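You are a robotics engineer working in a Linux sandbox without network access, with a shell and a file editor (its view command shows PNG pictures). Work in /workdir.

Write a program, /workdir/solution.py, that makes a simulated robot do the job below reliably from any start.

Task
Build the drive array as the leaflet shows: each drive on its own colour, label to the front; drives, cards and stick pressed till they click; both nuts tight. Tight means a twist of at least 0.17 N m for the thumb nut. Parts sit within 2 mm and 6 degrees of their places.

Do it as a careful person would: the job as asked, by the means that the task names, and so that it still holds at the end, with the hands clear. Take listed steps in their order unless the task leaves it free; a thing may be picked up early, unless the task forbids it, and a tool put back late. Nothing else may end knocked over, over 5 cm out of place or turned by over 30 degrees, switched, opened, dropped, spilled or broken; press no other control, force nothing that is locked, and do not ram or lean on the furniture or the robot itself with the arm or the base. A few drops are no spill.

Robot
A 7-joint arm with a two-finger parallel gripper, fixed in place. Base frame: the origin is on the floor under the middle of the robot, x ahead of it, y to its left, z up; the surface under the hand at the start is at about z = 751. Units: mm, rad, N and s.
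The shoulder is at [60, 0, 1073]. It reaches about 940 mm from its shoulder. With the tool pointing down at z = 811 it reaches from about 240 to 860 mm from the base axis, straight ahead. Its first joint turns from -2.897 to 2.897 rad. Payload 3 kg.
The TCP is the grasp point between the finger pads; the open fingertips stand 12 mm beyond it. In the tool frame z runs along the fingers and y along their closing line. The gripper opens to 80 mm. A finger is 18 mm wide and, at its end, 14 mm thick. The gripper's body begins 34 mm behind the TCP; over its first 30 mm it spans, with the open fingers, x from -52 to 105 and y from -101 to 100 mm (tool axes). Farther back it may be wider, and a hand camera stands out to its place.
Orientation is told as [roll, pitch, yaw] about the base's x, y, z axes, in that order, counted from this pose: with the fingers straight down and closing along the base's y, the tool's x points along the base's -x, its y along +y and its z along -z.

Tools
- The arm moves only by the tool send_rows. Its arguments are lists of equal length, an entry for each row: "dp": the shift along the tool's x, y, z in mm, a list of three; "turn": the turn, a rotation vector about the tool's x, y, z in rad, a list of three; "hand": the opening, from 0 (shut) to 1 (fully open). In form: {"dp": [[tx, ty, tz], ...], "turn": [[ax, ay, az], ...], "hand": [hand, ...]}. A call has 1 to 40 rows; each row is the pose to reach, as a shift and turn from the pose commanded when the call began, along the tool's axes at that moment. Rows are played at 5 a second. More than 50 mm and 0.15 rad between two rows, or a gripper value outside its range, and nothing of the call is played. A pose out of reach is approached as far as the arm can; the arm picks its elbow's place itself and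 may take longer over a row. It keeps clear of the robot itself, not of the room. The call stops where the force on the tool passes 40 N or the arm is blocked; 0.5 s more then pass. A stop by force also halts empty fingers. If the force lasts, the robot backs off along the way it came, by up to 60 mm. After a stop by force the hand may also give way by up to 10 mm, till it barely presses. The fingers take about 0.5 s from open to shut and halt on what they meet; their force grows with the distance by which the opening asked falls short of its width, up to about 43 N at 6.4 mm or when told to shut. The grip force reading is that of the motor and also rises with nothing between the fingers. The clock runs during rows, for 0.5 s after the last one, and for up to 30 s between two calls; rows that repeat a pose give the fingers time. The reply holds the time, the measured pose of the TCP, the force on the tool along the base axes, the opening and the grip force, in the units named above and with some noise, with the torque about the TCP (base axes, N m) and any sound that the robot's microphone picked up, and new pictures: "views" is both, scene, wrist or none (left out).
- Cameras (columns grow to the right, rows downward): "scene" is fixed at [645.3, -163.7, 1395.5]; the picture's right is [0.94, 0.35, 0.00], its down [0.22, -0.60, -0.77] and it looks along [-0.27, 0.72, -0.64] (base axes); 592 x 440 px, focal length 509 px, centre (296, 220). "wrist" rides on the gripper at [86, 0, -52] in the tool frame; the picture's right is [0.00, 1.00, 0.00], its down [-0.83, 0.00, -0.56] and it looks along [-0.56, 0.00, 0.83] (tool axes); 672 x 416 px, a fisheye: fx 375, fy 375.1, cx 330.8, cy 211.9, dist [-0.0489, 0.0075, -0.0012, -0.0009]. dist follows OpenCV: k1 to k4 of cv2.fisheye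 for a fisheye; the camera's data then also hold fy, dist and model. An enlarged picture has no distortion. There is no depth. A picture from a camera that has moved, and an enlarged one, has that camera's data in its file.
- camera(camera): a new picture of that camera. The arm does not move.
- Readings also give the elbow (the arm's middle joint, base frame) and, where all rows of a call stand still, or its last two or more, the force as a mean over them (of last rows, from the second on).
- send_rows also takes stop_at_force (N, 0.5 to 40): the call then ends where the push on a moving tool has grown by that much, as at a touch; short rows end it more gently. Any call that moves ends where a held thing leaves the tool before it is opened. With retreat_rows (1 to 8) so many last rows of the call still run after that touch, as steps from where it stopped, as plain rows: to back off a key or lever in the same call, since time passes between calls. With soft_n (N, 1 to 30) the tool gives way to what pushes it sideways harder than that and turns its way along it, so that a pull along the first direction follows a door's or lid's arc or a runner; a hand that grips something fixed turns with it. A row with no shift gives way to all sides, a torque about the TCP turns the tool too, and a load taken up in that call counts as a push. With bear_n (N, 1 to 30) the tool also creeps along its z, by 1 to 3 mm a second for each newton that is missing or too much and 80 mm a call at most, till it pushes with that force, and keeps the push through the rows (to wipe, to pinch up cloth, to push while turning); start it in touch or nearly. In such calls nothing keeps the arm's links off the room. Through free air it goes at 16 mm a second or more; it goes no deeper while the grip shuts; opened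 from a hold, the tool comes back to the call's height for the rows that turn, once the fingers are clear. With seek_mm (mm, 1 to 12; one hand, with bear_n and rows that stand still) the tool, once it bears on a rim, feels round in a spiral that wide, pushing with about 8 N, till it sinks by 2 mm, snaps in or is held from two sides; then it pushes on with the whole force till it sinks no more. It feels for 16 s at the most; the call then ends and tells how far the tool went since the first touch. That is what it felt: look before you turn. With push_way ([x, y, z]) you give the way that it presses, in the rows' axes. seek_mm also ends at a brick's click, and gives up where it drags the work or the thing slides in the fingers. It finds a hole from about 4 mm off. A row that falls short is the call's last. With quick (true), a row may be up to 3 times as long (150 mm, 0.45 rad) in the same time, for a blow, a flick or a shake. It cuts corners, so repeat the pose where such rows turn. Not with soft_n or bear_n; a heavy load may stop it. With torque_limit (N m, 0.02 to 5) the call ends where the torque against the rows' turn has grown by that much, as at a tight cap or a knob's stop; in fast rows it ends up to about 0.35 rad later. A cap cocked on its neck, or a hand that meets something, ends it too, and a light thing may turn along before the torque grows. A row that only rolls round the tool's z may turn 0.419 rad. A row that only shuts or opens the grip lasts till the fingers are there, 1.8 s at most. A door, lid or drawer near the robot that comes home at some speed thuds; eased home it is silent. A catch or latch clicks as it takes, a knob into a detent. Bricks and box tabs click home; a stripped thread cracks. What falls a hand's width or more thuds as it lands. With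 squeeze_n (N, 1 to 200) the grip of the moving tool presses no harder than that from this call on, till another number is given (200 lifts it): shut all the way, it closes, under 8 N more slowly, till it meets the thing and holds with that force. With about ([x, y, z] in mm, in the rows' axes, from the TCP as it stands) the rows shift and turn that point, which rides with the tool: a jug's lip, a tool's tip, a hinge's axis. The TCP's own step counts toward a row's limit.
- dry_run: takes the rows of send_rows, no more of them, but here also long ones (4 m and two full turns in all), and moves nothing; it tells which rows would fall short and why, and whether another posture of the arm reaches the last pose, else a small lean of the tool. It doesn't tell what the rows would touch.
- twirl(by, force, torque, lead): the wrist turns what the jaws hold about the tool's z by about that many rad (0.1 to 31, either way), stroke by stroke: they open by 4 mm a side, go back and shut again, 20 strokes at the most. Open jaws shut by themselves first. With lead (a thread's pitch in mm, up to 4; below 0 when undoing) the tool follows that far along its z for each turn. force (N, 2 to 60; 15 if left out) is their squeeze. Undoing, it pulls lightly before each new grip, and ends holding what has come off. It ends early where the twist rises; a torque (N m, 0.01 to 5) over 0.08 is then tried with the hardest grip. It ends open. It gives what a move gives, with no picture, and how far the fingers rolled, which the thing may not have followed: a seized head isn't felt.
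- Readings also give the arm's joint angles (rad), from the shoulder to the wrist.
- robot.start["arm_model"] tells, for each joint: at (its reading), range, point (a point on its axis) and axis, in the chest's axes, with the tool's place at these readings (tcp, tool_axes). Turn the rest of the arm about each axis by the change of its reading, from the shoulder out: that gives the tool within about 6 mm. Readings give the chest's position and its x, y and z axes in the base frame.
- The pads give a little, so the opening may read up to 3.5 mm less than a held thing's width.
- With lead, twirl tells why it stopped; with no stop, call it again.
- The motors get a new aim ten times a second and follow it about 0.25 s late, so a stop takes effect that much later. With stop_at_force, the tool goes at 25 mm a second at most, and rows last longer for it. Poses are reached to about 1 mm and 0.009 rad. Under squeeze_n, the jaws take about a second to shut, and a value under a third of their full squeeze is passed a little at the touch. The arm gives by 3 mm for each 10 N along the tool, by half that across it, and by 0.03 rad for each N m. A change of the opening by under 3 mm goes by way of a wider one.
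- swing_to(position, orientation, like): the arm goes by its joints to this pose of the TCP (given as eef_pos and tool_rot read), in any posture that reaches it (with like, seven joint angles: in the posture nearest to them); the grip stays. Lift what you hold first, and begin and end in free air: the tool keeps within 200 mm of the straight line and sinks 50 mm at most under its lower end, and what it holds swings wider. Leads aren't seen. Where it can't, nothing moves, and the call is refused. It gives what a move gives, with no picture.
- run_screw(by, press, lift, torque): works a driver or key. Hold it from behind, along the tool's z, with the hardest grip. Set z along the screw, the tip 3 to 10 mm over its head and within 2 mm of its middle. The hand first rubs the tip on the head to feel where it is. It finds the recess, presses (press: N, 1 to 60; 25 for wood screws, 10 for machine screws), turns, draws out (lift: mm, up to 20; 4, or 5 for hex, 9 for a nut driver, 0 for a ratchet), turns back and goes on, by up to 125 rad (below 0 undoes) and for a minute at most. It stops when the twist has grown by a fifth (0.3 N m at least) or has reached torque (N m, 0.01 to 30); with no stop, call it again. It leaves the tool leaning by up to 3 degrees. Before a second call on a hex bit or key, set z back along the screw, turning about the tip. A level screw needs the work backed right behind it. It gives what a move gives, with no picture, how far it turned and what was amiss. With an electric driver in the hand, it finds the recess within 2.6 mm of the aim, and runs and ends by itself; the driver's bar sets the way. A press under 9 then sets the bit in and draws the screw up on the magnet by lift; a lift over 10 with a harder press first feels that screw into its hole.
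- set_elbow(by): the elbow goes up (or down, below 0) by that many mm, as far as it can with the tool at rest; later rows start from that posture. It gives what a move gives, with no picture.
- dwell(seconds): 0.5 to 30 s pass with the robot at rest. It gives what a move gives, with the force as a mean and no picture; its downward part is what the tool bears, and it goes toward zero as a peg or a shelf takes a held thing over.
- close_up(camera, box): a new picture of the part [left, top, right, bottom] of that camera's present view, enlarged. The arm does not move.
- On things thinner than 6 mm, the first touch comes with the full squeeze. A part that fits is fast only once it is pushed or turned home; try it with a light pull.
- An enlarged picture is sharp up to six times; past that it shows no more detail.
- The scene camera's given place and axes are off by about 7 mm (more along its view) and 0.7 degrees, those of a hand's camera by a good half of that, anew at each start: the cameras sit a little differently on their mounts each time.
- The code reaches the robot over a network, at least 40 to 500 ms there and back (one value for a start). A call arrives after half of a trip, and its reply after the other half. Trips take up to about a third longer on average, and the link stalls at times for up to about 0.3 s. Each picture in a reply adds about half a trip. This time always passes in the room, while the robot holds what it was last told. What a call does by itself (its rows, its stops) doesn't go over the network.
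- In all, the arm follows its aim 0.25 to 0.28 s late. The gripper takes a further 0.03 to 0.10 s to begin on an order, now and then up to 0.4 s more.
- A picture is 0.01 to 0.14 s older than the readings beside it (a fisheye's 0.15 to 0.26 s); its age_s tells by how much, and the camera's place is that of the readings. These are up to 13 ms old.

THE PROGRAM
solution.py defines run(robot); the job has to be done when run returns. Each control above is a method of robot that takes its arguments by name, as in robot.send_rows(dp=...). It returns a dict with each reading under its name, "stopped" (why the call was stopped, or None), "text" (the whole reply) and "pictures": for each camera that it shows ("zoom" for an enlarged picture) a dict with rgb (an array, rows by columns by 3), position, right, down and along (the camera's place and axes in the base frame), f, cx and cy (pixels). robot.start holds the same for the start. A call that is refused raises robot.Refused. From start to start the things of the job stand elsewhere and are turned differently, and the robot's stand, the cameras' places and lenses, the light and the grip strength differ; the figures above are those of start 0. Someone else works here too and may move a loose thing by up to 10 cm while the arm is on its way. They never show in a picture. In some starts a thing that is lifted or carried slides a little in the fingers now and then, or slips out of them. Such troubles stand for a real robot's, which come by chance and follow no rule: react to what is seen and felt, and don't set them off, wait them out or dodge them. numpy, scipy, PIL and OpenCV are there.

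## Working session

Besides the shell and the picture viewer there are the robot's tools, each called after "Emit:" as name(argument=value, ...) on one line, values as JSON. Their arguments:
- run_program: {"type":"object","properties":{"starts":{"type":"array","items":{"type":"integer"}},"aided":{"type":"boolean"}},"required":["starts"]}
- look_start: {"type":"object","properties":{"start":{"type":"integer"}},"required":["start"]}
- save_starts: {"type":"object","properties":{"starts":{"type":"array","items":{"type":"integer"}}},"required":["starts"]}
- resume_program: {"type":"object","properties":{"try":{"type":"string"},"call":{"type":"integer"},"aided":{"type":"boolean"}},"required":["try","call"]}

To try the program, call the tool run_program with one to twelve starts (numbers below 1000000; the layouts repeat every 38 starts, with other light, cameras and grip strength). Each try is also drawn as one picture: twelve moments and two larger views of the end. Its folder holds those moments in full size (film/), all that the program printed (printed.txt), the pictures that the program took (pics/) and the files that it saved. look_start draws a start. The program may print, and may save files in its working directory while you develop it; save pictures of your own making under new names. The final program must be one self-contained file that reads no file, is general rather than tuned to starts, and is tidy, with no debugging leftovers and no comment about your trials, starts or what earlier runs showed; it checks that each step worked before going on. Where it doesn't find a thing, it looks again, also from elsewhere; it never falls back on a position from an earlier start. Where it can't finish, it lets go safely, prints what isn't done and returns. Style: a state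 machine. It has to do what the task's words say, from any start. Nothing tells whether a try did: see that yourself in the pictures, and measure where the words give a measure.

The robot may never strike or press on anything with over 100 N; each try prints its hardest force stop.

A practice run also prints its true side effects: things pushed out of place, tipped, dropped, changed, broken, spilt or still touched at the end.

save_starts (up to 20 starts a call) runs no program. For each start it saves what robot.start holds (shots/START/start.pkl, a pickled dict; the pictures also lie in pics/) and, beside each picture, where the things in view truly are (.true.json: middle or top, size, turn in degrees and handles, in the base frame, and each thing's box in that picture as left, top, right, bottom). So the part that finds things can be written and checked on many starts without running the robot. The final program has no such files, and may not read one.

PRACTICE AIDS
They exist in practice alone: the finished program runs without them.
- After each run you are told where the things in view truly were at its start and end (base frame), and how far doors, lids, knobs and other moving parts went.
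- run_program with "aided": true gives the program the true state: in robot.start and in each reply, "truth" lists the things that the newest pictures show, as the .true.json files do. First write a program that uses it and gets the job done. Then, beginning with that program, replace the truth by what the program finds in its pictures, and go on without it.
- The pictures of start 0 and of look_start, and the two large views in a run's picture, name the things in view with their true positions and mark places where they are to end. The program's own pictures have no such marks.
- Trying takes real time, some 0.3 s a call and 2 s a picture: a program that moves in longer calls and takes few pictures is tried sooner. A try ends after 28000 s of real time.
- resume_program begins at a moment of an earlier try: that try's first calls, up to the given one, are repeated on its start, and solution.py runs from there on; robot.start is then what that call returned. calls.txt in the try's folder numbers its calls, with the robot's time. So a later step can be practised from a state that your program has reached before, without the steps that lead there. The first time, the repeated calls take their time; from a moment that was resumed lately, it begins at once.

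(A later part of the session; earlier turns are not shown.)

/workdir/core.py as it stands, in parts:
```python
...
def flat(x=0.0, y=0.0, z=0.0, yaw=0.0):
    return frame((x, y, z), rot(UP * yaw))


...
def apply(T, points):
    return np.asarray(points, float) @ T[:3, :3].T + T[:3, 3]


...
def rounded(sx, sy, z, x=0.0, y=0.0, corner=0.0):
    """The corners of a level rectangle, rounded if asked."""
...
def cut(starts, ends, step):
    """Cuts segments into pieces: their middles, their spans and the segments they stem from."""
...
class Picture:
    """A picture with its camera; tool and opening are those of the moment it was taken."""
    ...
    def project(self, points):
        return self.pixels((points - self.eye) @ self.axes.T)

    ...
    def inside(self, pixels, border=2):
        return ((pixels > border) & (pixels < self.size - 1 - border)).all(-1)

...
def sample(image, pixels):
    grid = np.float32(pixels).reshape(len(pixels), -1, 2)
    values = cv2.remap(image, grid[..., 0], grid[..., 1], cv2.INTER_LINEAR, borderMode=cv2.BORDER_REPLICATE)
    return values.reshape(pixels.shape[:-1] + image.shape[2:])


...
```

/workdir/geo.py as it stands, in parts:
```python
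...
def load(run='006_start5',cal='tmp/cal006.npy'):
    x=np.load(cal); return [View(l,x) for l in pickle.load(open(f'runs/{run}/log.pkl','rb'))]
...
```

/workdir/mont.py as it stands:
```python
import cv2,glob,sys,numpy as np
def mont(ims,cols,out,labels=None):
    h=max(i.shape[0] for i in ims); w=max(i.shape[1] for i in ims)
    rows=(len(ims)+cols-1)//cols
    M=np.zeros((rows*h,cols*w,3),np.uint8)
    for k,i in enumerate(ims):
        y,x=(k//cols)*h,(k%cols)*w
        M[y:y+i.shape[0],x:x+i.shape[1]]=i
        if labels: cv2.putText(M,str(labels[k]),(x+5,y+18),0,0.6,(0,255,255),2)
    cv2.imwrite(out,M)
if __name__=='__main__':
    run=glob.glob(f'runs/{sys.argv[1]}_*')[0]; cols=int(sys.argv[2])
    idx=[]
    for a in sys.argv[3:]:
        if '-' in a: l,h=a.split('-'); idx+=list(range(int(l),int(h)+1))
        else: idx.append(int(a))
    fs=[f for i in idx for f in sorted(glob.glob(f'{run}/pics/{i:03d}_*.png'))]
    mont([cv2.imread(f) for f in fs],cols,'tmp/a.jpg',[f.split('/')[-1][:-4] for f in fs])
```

View /workdir/start0/pics/000_scene.png

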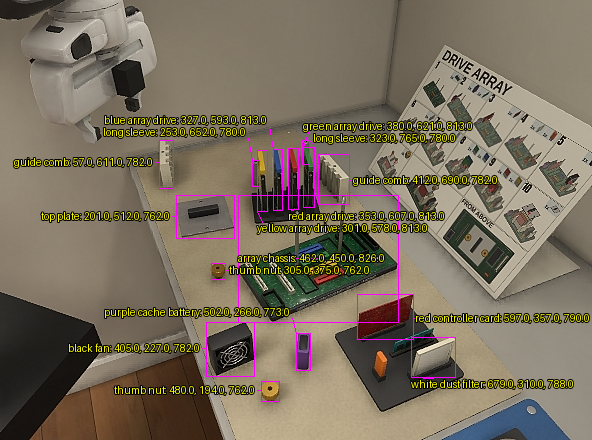

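View /workdir/start0/pics/000_wrist.png

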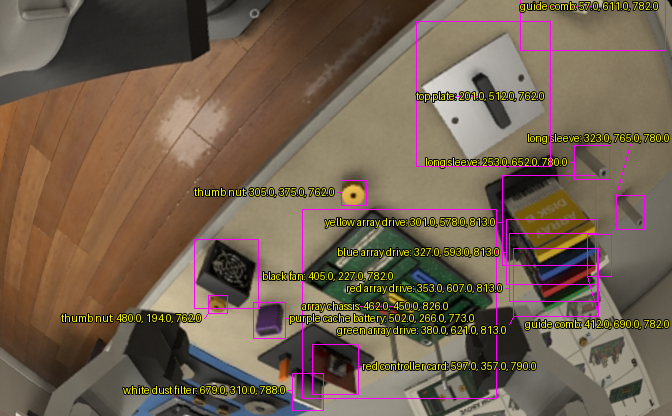

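```bash
cd /workdir && ls shots/0 shots/0/pics runs runs/006_start5 && python3 -c "
import pickle,json,glob
s=pickle.load(open('shots/0/start.pkl','rb'))
for k,v in s.items():
    if k=='pictures':
        for c,p in v.items(): print(c,{a:b for a,b in p.items() if a!='rgb'})
    else: print(k,v)
for f in glob.glob('shots/0/pics/*.true.json'): print(f,open(f).read())
"
```

```text
runs:
003_start0
004_start5
005_start5
006_start5
007_start0
008_start5
009_start5

runs/006_start5:
calls.txt
film
film.png
log.pkl
pics
printed.txt
solution.py

shots/0:
pics
start.pkl

shots/0/pics:
000_scene.json
000_scene.png
000_scene.true.json
000_wrist.json
000_wrist.png
000_wrist.true.json
stopped None
text t: 0.0
eef_pos: [182.8, 350.5, 1049.0]
tool_rot: [0.0, 0.0, 0.0]
contact_force: [0.5, 0.2, -0.3]
wrist_torque: [0.01, 0.02, -0.03]
opening: 80.0
grip_force: 0.0
joint angles: [1.23, -0.524, 0.003, 2.648, 0.002, 1.016, 1.232]
elbow: [34.1, -81.8, 1389.0]
chest position: [-0.0, -0.1, 1073.1]
chest axes: [[1.0, 0.0, 0.0], [0.0, 1.0, 0.0], [0.0, 0.0, 1.0]]
t 0.0
eef_pos [182.8, 350.5, 1049.0]
tool_rot [0.0, 0.0, 0.0]
contact_force [0.5, 0.2, -0.3]
wrist_torque [0.01, 0.02, -0.03]
opening 80.0
grip_force 0.0
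joint angles [1.23, -0.524, 0.003, 2.648, 0.002, 1.016, 1.232]
elbow [34.1, -81.8, 1389.0]
chest position [-0.0, -0.1, 1073.1]
chest axes [[1.0, 0.0, 0.0], [0.0, 1.0, 0.0], [0.0, 0.0, 1.0]]
scene {'position': array([ 645.3, -163.7, 1395.5]), 'right': array([0.9369, 0.3496, 0.    ]), 'down': array([ 0.2223, -0.5958, -0.7717]), 'along': array([-0.2698,  0.723 , -0.6359]), 'f': 509.3, 'cx': 296.0, 'cy': 220.0, 'age_s': 0.08}
wrist {'position': array([  96. ,  350.6, 1100.9]), 'right': array([ 6.0e-04,  1.0e+00, -1.1e-03]), 'down': array([8.273e-01, 1.000e-04, 5.616e-01]), 'along': array([ 0.5616, -0.0012, -0.8273]), 'f': 375.0, 'cx': 330.8, 'cy': 211.9, 'fy': 375.1, 'dist': array([-0.0489,  0.0075, -0.0012, -0.0009]), 'model': 'fisheye', 'age_s': 0.216}
arm_model {'at': [1.23098, -0.52342, 0.00297, 2.64836, 0.00175, 1.01665, 1.23255], 'range': [[-2.86234, 2.86234], [-1.72788, 1.72788], [-2.86234, 2.86234], [0.10472, 3.03687], [-2.86234, 2.86234], [-0.57596, 3.12414], [-3.64774, 2.07694]], 'point': [[60.0, 0.0, 0.0], [60.0, 0.0, 0.0], [7.4, -148.9, 273.7], [30.9, -81.5, 314.9], [153.5, 267.6, 183.0], [153.5, 267.6, 183.0], [182.7, 350.6, 76.0]], 'axis': [[0.0, 0.0, 1.0], [-0.9428, 0.3333, 0.0], [-0.1666, -0.4713, 0.8661], [-0.9437, 0.3309, -0.0015], [0.2821, 0.8022, -0.5262], [-0.9434, 0.3317, 0.0], [0.0, 0.0, -1.0]], 'slides': [False, False, False, False, False, False, False], 'tcp': [182.7, 350.6, -24.0], 'tool_axes': [[-1.0, 0.0, 0.0], [0.0, 1.0, 0.0], [0.0, 0.0, -1.0]]}
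shots/0/pics/000_wrist.true.json {"time_s": 0.0, "things": [{"name": "array chassis", "centre": [462.0, 450.0, 826.0], "size": [250.0, 132.0, 148.0], "yaw": 50.0, "tilt": 0, "foot_top_z": [752.0, 900.0], "box": [302, 209, 496, 398]}, {"name": "guide comb", "centre": [57.0, 611.0, 782.0], "size": [20.0, 96.0, 60.0], "yaw": -148.0, "tilt": 0, "foot_top_z": [752.0, 812.0], "box": [520, -79, 665, 50]}, {"name": "long sleeve", "centre": [323.0, 765.0, 780.0], "size": [15.0, 15.0, 57.0], "yaw": -59.0, "tilt": 0, "foot_top_z": [752.0, 809.0], "box": [616, 195, 644, 229]}, {"name": "guide comb", "centre": [412.0, 690.0, 782.0], "size": [20.0, 96.0, 60.0], "yaw": 44.0, "tilt": 0, "foot_top_z": [752.0, 812.0], "box": [587, 234, 611, 276]}, {"name": "long sleeve", "centre": [253.0, 652.0, 780.0], "size": [15.0, 15.0, 57.0], "yaw": 103.0, "tilt": 0, "foot_top_z": [752.0, 809.0], "box": [574, 145, 609, 179]}, {"name": "top plate", "centre": [201.0, 512.0, 762.0], "size": [106.0, 100.0, 20.0], "yaw": -53.0, "tilt": 0, "foot_top_z": [752.0, 772.0], "box": [416, 21, 550, 166]}, {"name": "black fan", "centre": [405.0, 227.0, 782.0], "size": [25.0, 60.0, 60.0], "yaw": -41.0, "tilt": 0, "foot_top_z": [752.0, 812.0], "box": [194, 239, 258, 308]}, {"name": "white dust filter", "centre": [679.0, 310.0, 788.0], "size": [6.0, 60.0, 60.0], "yaw": -45.0, "tilt": 0, "foot_top_z": [758.0, 818.0], "box": [292, 373, 323, 410]}, {"name": "purple cache battery", "centre": [502.0, 266.0, 773.0], "size": [18.0, 34.0, 42.0], "yaw": 16.0, "tilt": 0, "foot_top_z": [752.0, 794.0], "box": [253, 302, 285, 338]}, {"name": "red array drive", "centre": [353.0, 607.0, 813.0], "size": [70.0, 10.0, 110.0], "yaw": -61.0, "tilt": 0, "foot_top_z": [758.0, 868.0], "box": [509, 233, 597, 301]}, {"name": "yellow array drive",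 "centre": [301.0, 578.0, 813.0], "size": [70.0, 10.0, 110.0], "yaw": -61.0, "tilt": 0, "foot_top_z": [758.0, 868.0], "box": [502, 175, 595, 265]}, {"name": "green array drive", "centre": [380.0, 621.0, 813.0], "size": [70.0, 10.0, 110.0], "yaw": -61.0, "tilt": 0, "foot_top_z": [758.0, 868.0], "box": [513, 248, 598, 316]}, {"name": "blue array drive", "centre": [327.0, 593.0, 813.0], "size": [70.0, 10.0, 110.0], "yaw": -61.0, "tilt": 0, "foot_top_z": [758.0, 868.0], "box": [506, 219, 597, 284]}, {"name": "thumb nut", "centre": [480.0, 194.0, 762.0], "size": [24.0, 24.0, 20.0], "yaw": -153.0, "tilt": 0, "foot_top_z": [752.0, 772.0], "box": [208, 295, 227, 313]}, {"name": "thumb nut", "centre": [305.0, 375.0, 762.0], "size": [24.0, 24.0, 20.0], "yaw": 141.0, "tilt": 0, "foot_top_z": [752.0, 772.0], "box": [341, 180, 366, 205]}, {"name": "red controller card", "centre": [597.0, 357.0, 790.0], "size": [10.0, 92.0, 64.0], "yaw": -45.0, "tilt": 2, "foot_top_z": [758.0, 822.0], "box": [312, 344, 358, 394]}]}
shots/0/pics/000_scene.true.json {"time_s": 0.0, "things": [{"name": "array chassis", "centre": [462.0, 450.0, 826.0], "size": [250.0, 132.0, 148.0], "yaw": 50.0, "tilt": 0, "foot_top_z": [752.0, 900.0], "box": [238, 195, 398, 322]}, {"name": "guide comb", "centre": [57.0, 611.0, 782.0], "size": [20.0, 96.0, 60.0], "yaw": -148.0, "tilt": 0, "foot_top_z": [752.0, 812.0], "box": [159, 140, 173, 188]}, {"name": "long sleeve", "centre": [323.0, 765.0, 780.0], "size": [15.0, 15.0, 57.0], "yaw": -59.0, "tilt": 0, "foot_top_z": [752.0, 809.0], "box": [302, 140, 309, 164]}, {"name": "guide comb", "centre": [412.0, 690.0, 782.0], "size": [20.0, 96.0, 60.0], "yaw": 44.0, "tilt": 0, "foot_top_z": [752.0, 812.0], "box": [318, 154, 349, 204]}, {"name": "long sleeve", "centre": [253.0, 652.0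, 780.0], "size": [15.0, 15.0, 57.0], "yaw": 103.0, "tilt": 0, "foot_top_z": [752.0, 809.0], "box": [252, 160, 259, 186]}, {"name": "top plate", "centre": [201.0, 512.0, 762.0], "size": [106.0, 100.0, 20.0], "yaw": -53.0, "tilt": 0, "foot_top_z": [752.0, 772.0], "box": [176, 195, 234, 238]}, {"name": "black fan", "centre": [405.0, 227.0, 782.0], "size": [25.0, 60.0, 60.0], "yaw": -41.0, "tilt": 0, "foot_top_z": [752.0, 812.0], "box": [206, 322, 254, 376]}, {"name": "white dust filter", "centre": [679.0, 310.0, 788.0], "size": [6.0, 60.0, 60.0], "yaw": -45.0, "tilt": 0, "foot_top_z": [758.0, 818.0], "box": [411, 337, 455, 377]}, {"name": "purple cache battery", "centre": [502.0, 266.0, 773.0], "size": [18.0, 34.0, 42.0], "yaw": 16.0, "tilt": 0, "foot_top_z": [752.0, 794.0], "box": [296, 333, 310, 370]}, {"name": "red array drive", "centre": [353.0, 607.0, 813.0], "size": [70.0, 10.0, 110.0], "yaw": -61.0, "tilt": 0, "foot_top_z": [758.0, 868.0], "box": [288, 148, 298, 209]}, {"name": "yellow array drive", "centre": [301.0, 578.0, 813.0], "size": [70.0, 10.0, 110.0], "yaw": -61.0, "tilt": 0, "foot_top_z": [758.0, 868.0], "box": [257, 150, 267, 211]}, {"name": "green array drive", "centre": [380.0, 621.0, 813.0], "size": [70.0, 10.0, 110.0], "yaw": -61.0, "tilt": 0, "foot_top_z": [758.0, 868.0], "box": [303, 147, 314, 207]}, {"name": "blue array drive", "centre": [327.0, 593.0, 813.0], "size": [70.0, 10.0, 110.0], "yaw": -61.0, "tilt": 0, "foot_top_z": [758.0, 868.0], "box": [273, 149, 282, 210]}, {"name": "thumb nut", "centre": [480.0, 194.0, 762.0], "size": [24.0, 24.0, 20.0], "yaw": -153.0, "tilt": 0, "foot_top_z": [752.0, 772.0], "box": [261, 381, 279, 401]}, {"name": "thumb nut", "centre": [305.0, 375.0, 762.0], "size": [24.0, 24.0, 20.0], "yaw": 141.0, "tilt": 0, "foot_top_z":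 [752.0, 772.0], "box": [211, 263, 225, 279]}, {"name": "red controller card", "centre": [597.0, 357.0, 790.0], "size": [10.0, 92.0, 64.0], "yaw": -45.0, "tilt": 2, "foot_top_z": [758.0, 822.0], "box": [357, 294, 413, 339]}]}
```

```bash
cd /workdir && python3 -c "
import pickle,cv2
from mont import mont
idx=[2,3,6,11,14,19,24,25,32,33,35,36]
S=[pickle.load(open(f'shots/{i}/start.pkl','rb')) for i in idx]
mont([s['pictures']['scene']['rgb'][...,::-1] for s in S],4,'tmp/a.jpg',idx)
for i,s in zip(idx,S): print(i,s['eef_pos'],s['tool_rot'],s['pictures']['scene']['position'],s['pictures']['scene']['f'])
"
```

```text
2 [471.0, -116.5, 1057.3] [0.0, 0.0, 0.0] [ 431.5 -786.1 1662.8] 604.4
3 [232.2, 317.4, 998.4] [0.0, 0.0, 0.0] [ 769.   -68.6 1383.9] 472.7
6 [404.1, -158.0, 1075.2] [0.0, 0.0, 0.0] [  -6.4 -392.6 1360.5] 539.0
11 [398.3, 98.6, 1095.6] [0.0, 0.0, 0.0] [ 451.5 -550.6 1384.5] 506.3
14 [188.1, 362.7, 1045.5] [0.0, 0.0, 0.002] [ 243.3 -296.8 1582.9] 488.5
19 [67.7, 540.7, 1043.7] [0.002, 0.0, 0.0] [ 446.4 -218.3 1549.9] 573.6
24 [553.6, 59.0, 1079.0] [0.0, 0.0, 0.0] [ -56.8  260.6 2126.5] 604.4
25 [472.5, 110.1, 1044.5] [0.0, 0.0, 0.0] [  79.  -457.4 1605.3] 513.9
32 [356.8, -205.8, 1029.3] [0.0, 0.0, 0.0] [ 130.8  257.  1734.6] 449.8
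33 [255.9, 462.6, 1102.6] [0.0, 0.0, 0.0] [ 665.7  -56.8 1506.7] 510.7
35 [351.7, 435.6, 1078.4] [0.0, 0.0, 0.0] [ 522.4 -209.5 1576.1] 473.2
36 [375.7, 107.4, 1097.8] [0.0, 0.0, 0.0] [ 844.8 -558.4 1554.8] 604.4
```

View /workdir/tmp/a.jpg

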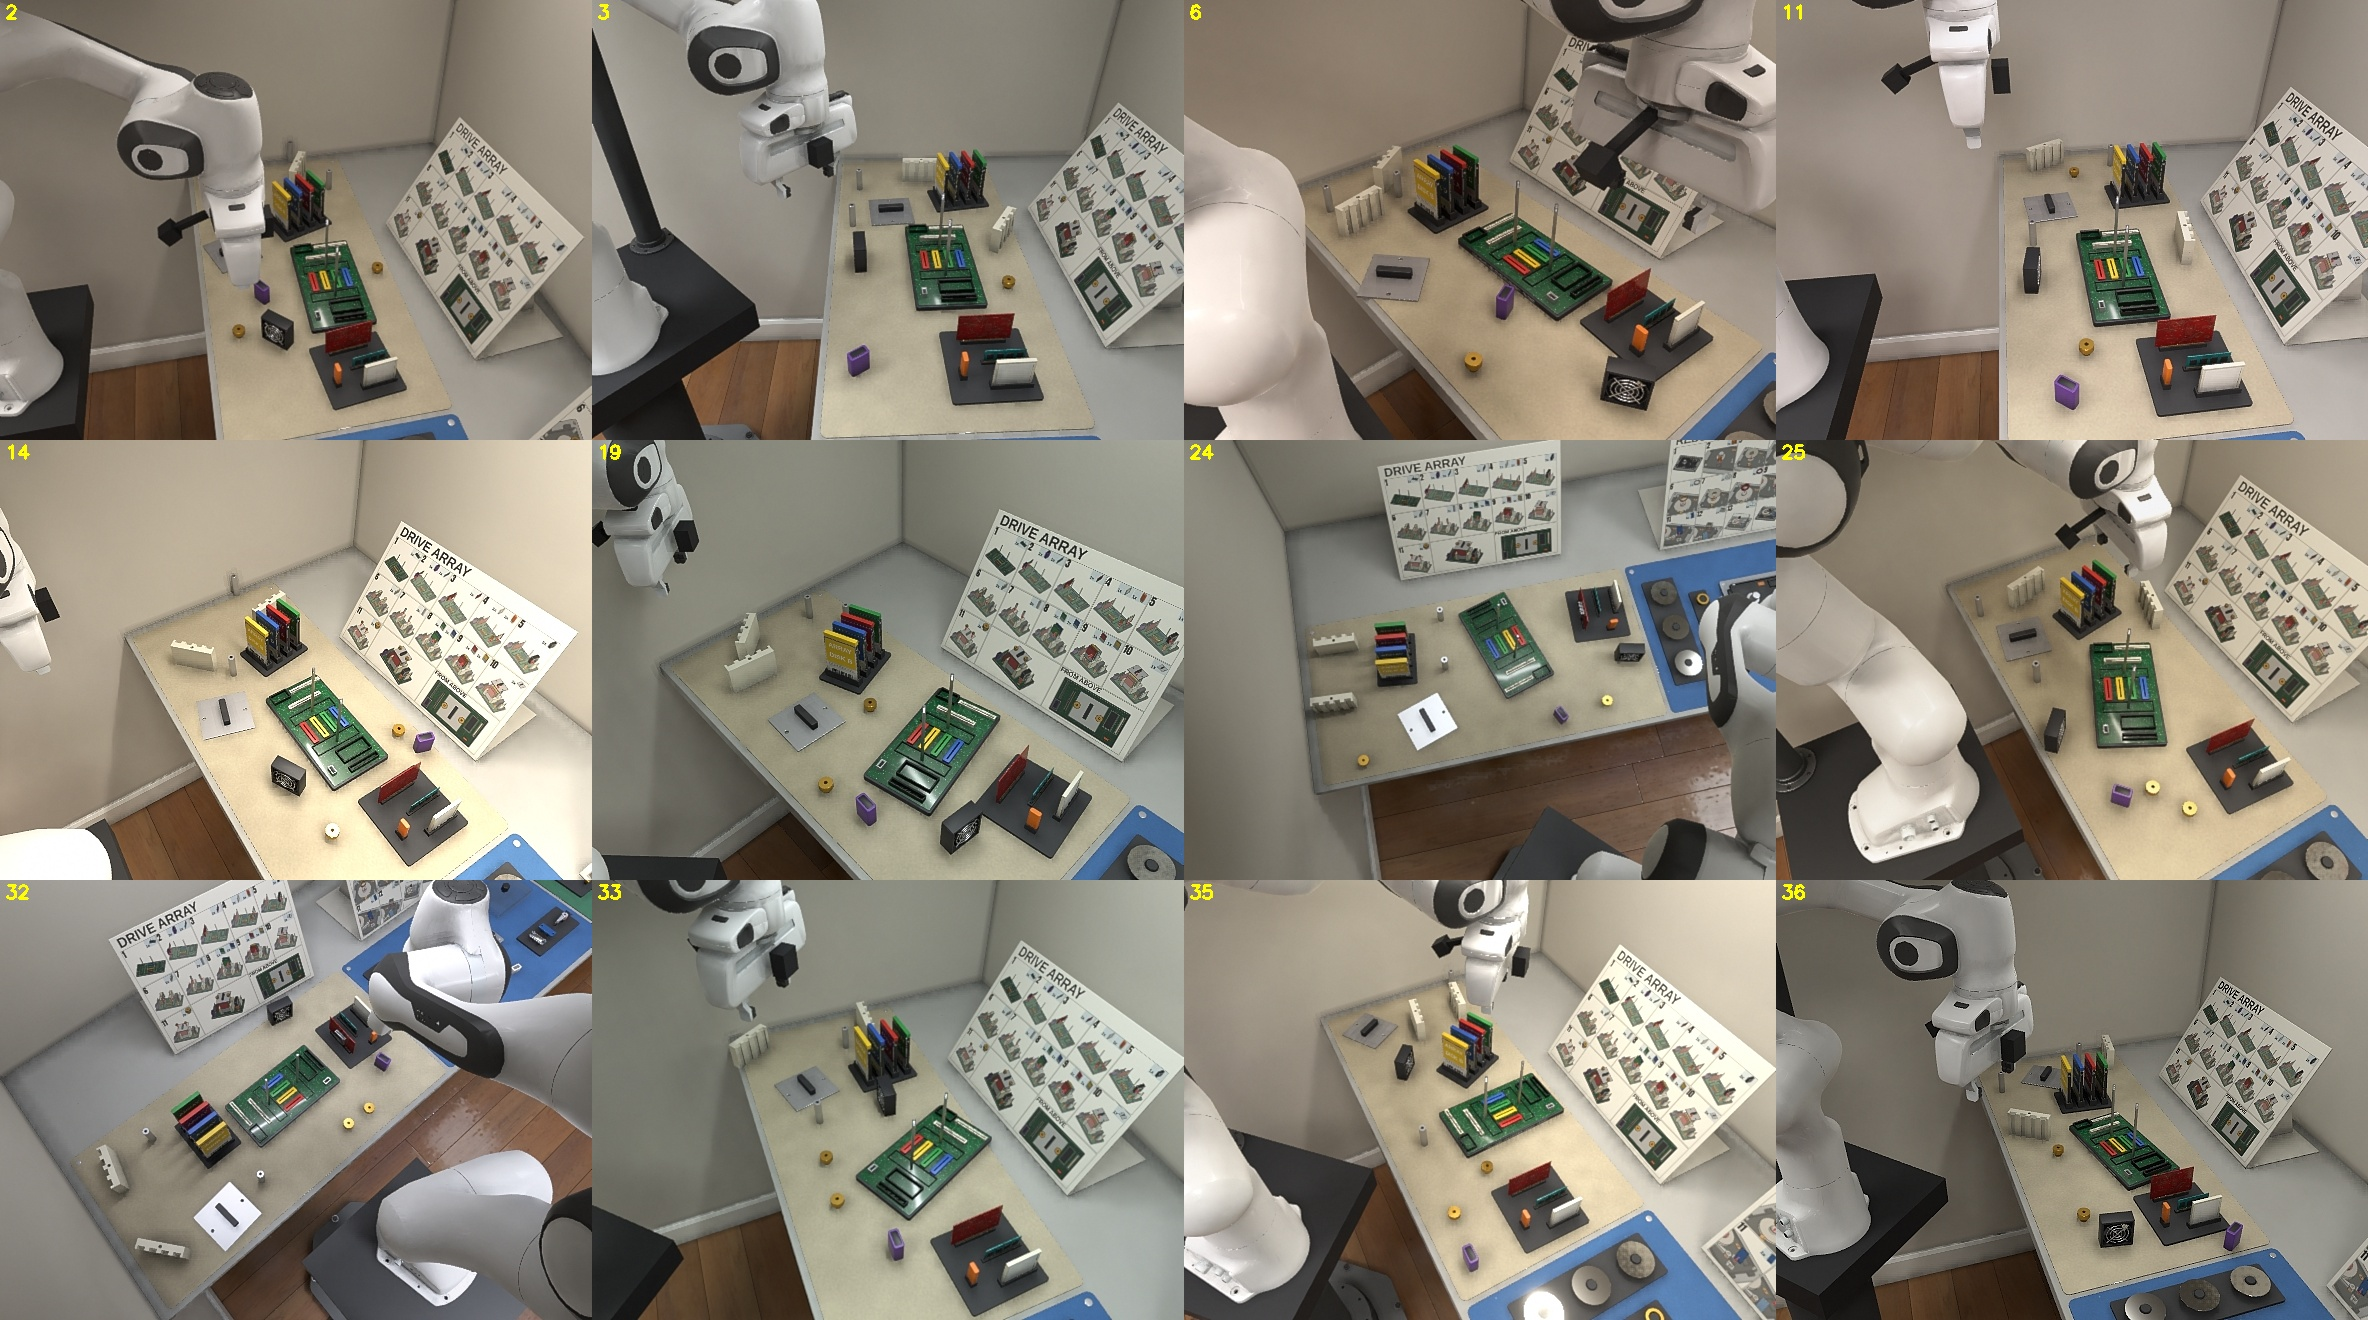

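```bash
cd /workdir && python3 -c "
import pickle,cv2,json
from mont import mont
ims=[]
for i in (2,14):
    s=pickle.load(open(f'shots/{i}/start.pkl','rb'))
    for cam in ('scene','wrist'):
        for t in json.load(open(f'shots/{i}/pics/000_{cam}.true.json'))['things']:
            if 'sleeve' in t['name'] and t['tilt']>2:
                print(i,cam,t); b=t['box']; c=((b[0]+b[2])/2,(b[1]+b[3])/2)
                ims.append(cv2.resize(cv2.getRectSubPix(s['pictures'][cam]['rgb'][...,::-1].copy(),(90,90),c),None,fx=5,fy=5,interpolation=cv2.INTER_CUBIC))
mont(ims,4,'tmp/a.jpg')
"
```

```text
2 scene {'name': 'long sleeve', 'centre': [681.0, 585.0, 779.0], 'size': [15.0, 15.0, 57.0], 'yaw': -128.0, 'tilt': 10, 'foot_top_z': [749.0, 809.0], 'box': [287, 141, 293, 163]}
2 wrist {'name': 'long sleeve', 'centre': [681.0, 585.0, 779.0], 'size': [15.0, 15.0, 57.0], 'yaw': -128.0, 'tilt': 10, 'foot_top_z': [749.0, 809.0], 'box': [680, 229, 701, 256]}
14 scene {'name': 'long sleeve', 'centre': [653.0, 635.0, 779.0], 'size': [15.0, 15.0, 57.0], 'yaw': -67.0, 'tilt': 9, 'foot_top_z': [750.0, 809.0], 'box': [231, 135, 240, 156]}
14 wrist {'name': 'long sleeve', 'centre': [653.0, 635.0, 779.0], 'size': [15.0, 15.0, 57.0], 'yaw': -67.0, 'tilt': 9, 'foot_top_z': [750.0, 809.0]}Traceback (most recent call last):
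  File "<string>", line 10, in <module>
    print(i,cam,t); b=t['box']; c=((b[0]+b[2])/2,(b[1]+b[3])/2)
                      ~^^^^^^^
KeyError: 'box'
```

View /workdir/tmp/a.jpg

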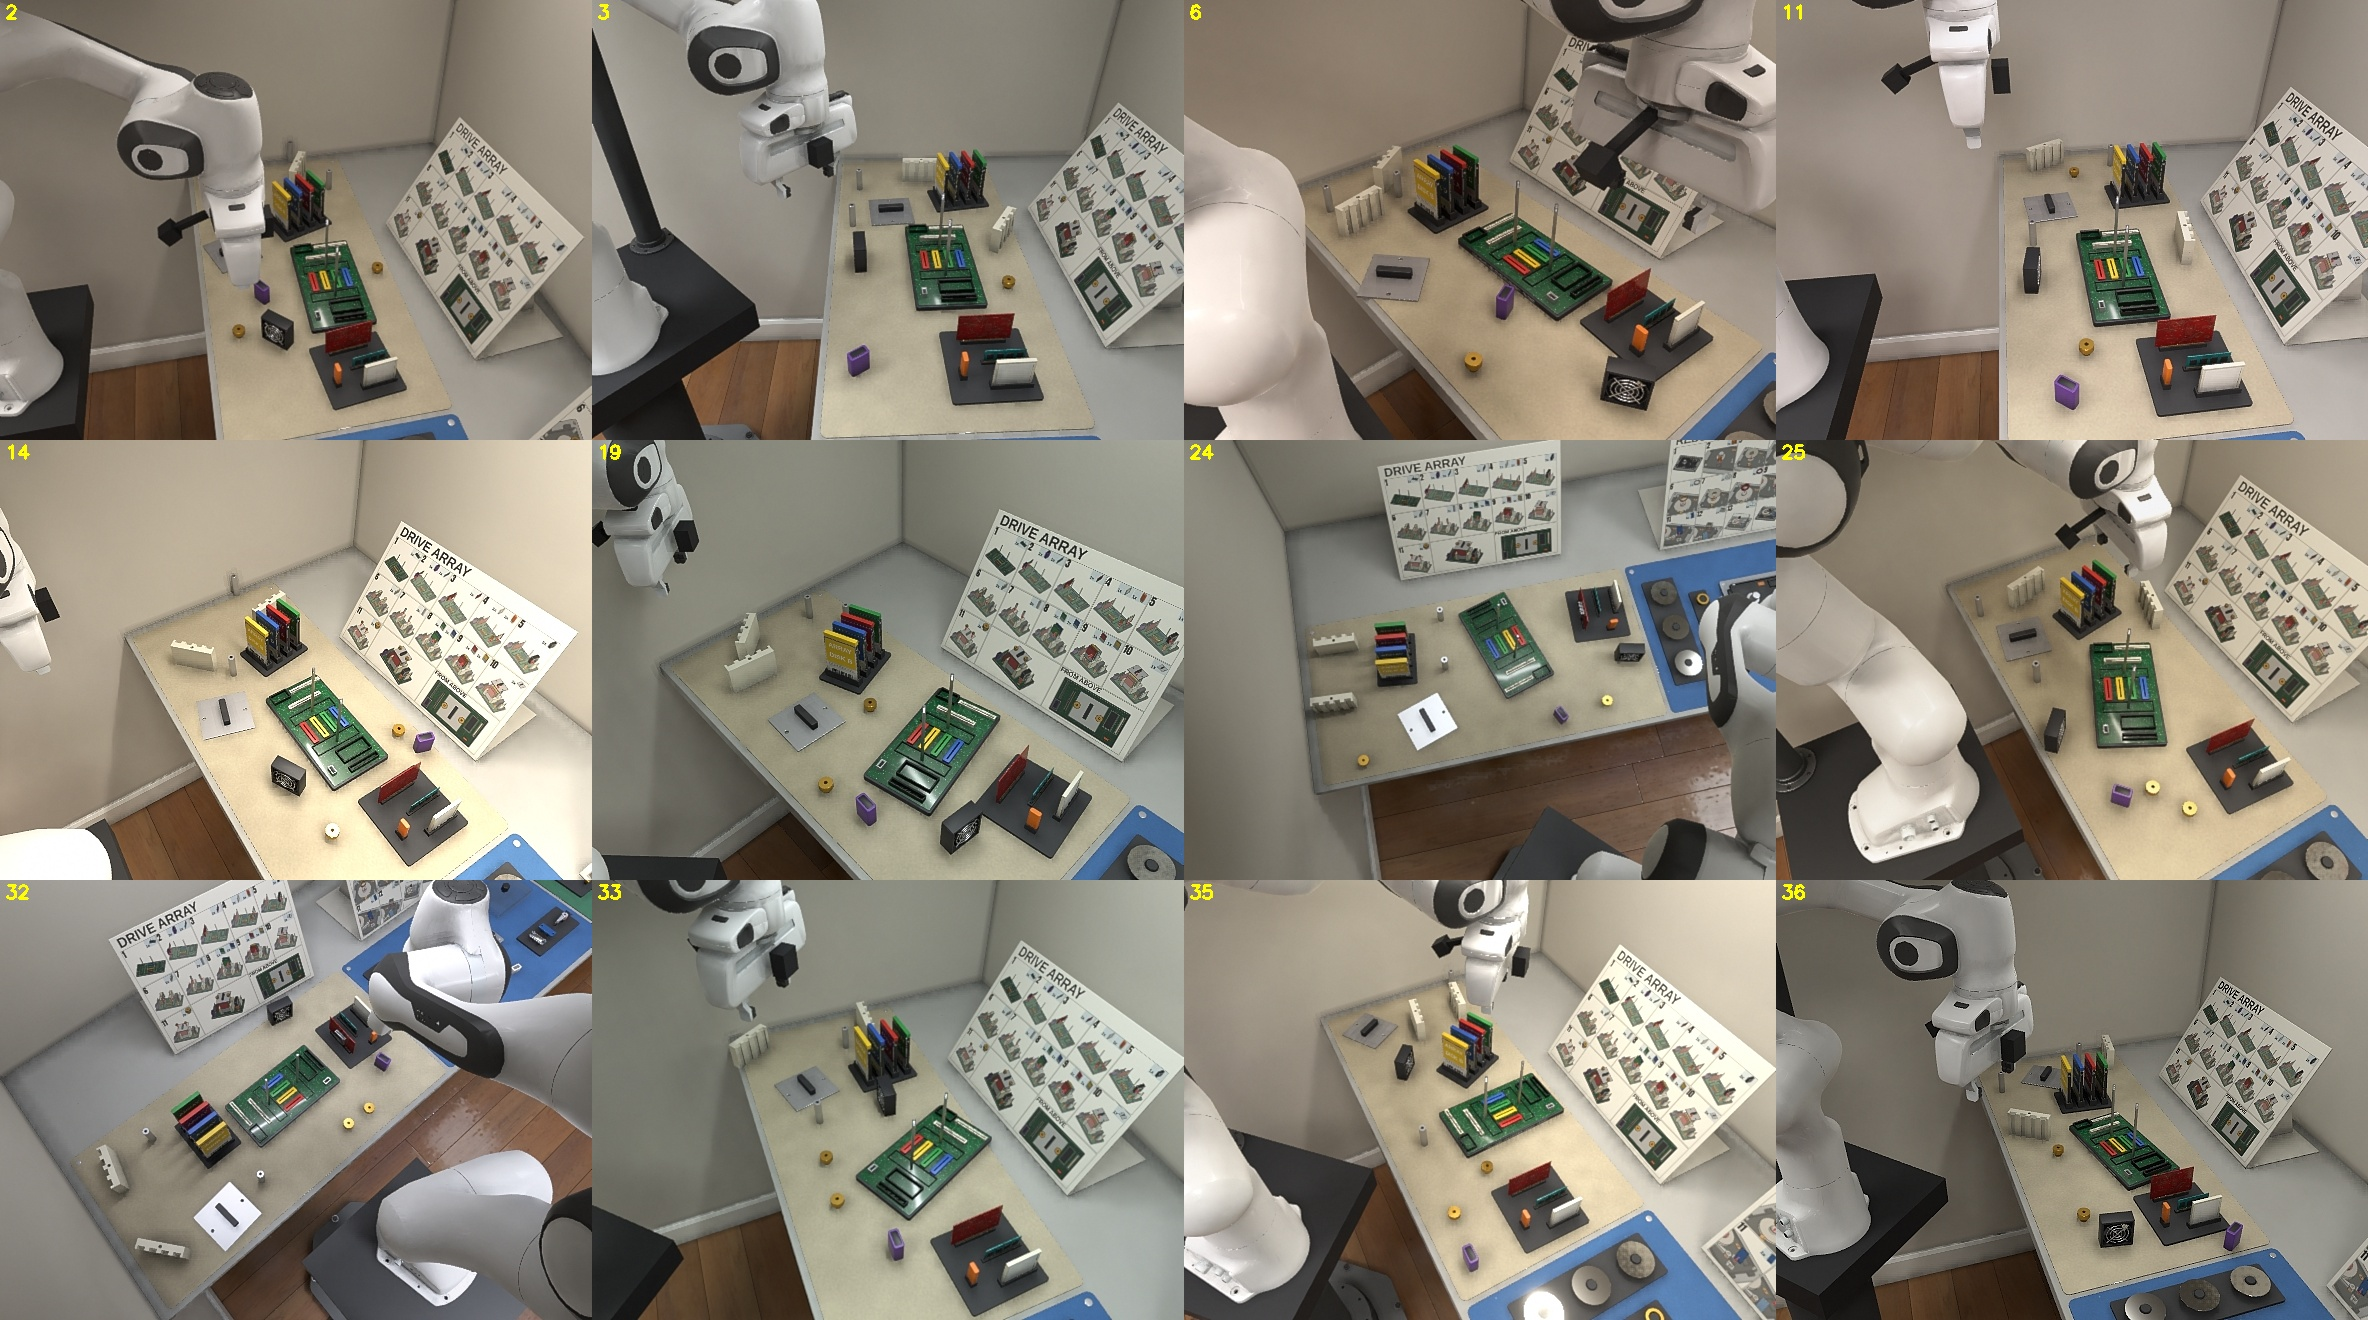

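```bash
cd /workdir
python3 - <<'E'
import pickle,json,numpy as np
from core import *
# colours seen in the start pictures, relative to the mat ring round the chassis
for i in range(0,38,4):
    s=pickle.load(open(f'shots/{i}/start.pkl','rb'))
    t=[x for x in json.load(open(f'shots/{i}/pics/000_scene.true.json'))['things'] if 'chassis' in x['name']][0]
    C=flat(*t['centre'][:2],752,np.radians(t['yaw']))
    out=[i,s['chest position'],s['arm_model']['point'][0]]
    for cam in ('scene','wrist'):
        p=Picture(s['pictures'][cam])
        ring=apply(C,cut(*(lambda r:(r,np.roll(r,-1,0)))(rounded(300,190,0)),10)[0])
        u=p.project(ring); u=u[p.inside(u)]
        g=np.array([(x,y,14) for x in range(-115,116,10) for y in (-56,-50,50,56)],float); v=p.project(apply(C,g)); v=v[p.inside(v)]
        if len(u) and len(v): out+=[np.median(sample(p.rgb,u),0),np.median(sample(p.rgb,v),0)]
    print(*out)
E
```

```text
0 [-0.0, -0.1, 1073.1] [60.0, 0.0, 0.0] [162. 148. 118.] [40.5 74.  46. ] [156. 145. 115.] [43. 71. 48.]
4 [0.0, -0.0, 1073.0] [60.0, 0.0, 0.0] [166.5 146.  116. ] [65. 70. 54.] [126.  110.   87.5] [35.  55.  35.5]
8 [0.1, 0.1, 1073.0] [60.0, 0.0, 0.0] [150.  142.5 123. ] [77.5 96.5 78. ] [161.  159.5 142. ] [48.  83.5 58. ]
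12 [0.1, 0.0, 1073.1] [60.0, 0.0, 0.0] [180.5 163.5 138.5] [54. 94. 65.] [173.  163.  132.5] [61. 94. 71.]
16 [-0.1, 0.0, 1073.0] [60.0, 0.0, 0.0] [222.5 205.  173. ] [ 82.  110.5  87.5] [184.  169.  142.5] [53.5 83.  60. ]
20 [-0.1, -0.0, 1072.9] [60.0, 0.0, 0.0] [146. 137. 109.] [46. 74. 49.] [156. 141. 112.] [50. 79. 52.]
24 [-0.1, -0.1, 1073.0] [60.0, 0.0, 0.0] [166.  163.  140.5] [72. 94. 86.] [197.  187.  164.5] [53. 99. 68.]
28 [-0.1, -0.1, 1072.9] [60.0, 0.0, 0.0] [194.  172.5 143. ] [55.5 93.  62. ] [199. 184. 153.] [61.5 98.  66.5]
32 [-0.2, -0.0, 1073.0] [60.0, 0.0, 0.0] [178.  170.5 153.5] [ 62. 100.  78.] [179.5 170.5 149.5] [48.5 88.  64. ]
36 [-0.0, 0.0, 1073.1] [60.0, 0.0, 0.0] [150.5 141.5 118.5] [47.  74.  50.5] [193.5 183.  154. ] [62.5 96.  75.5]
```

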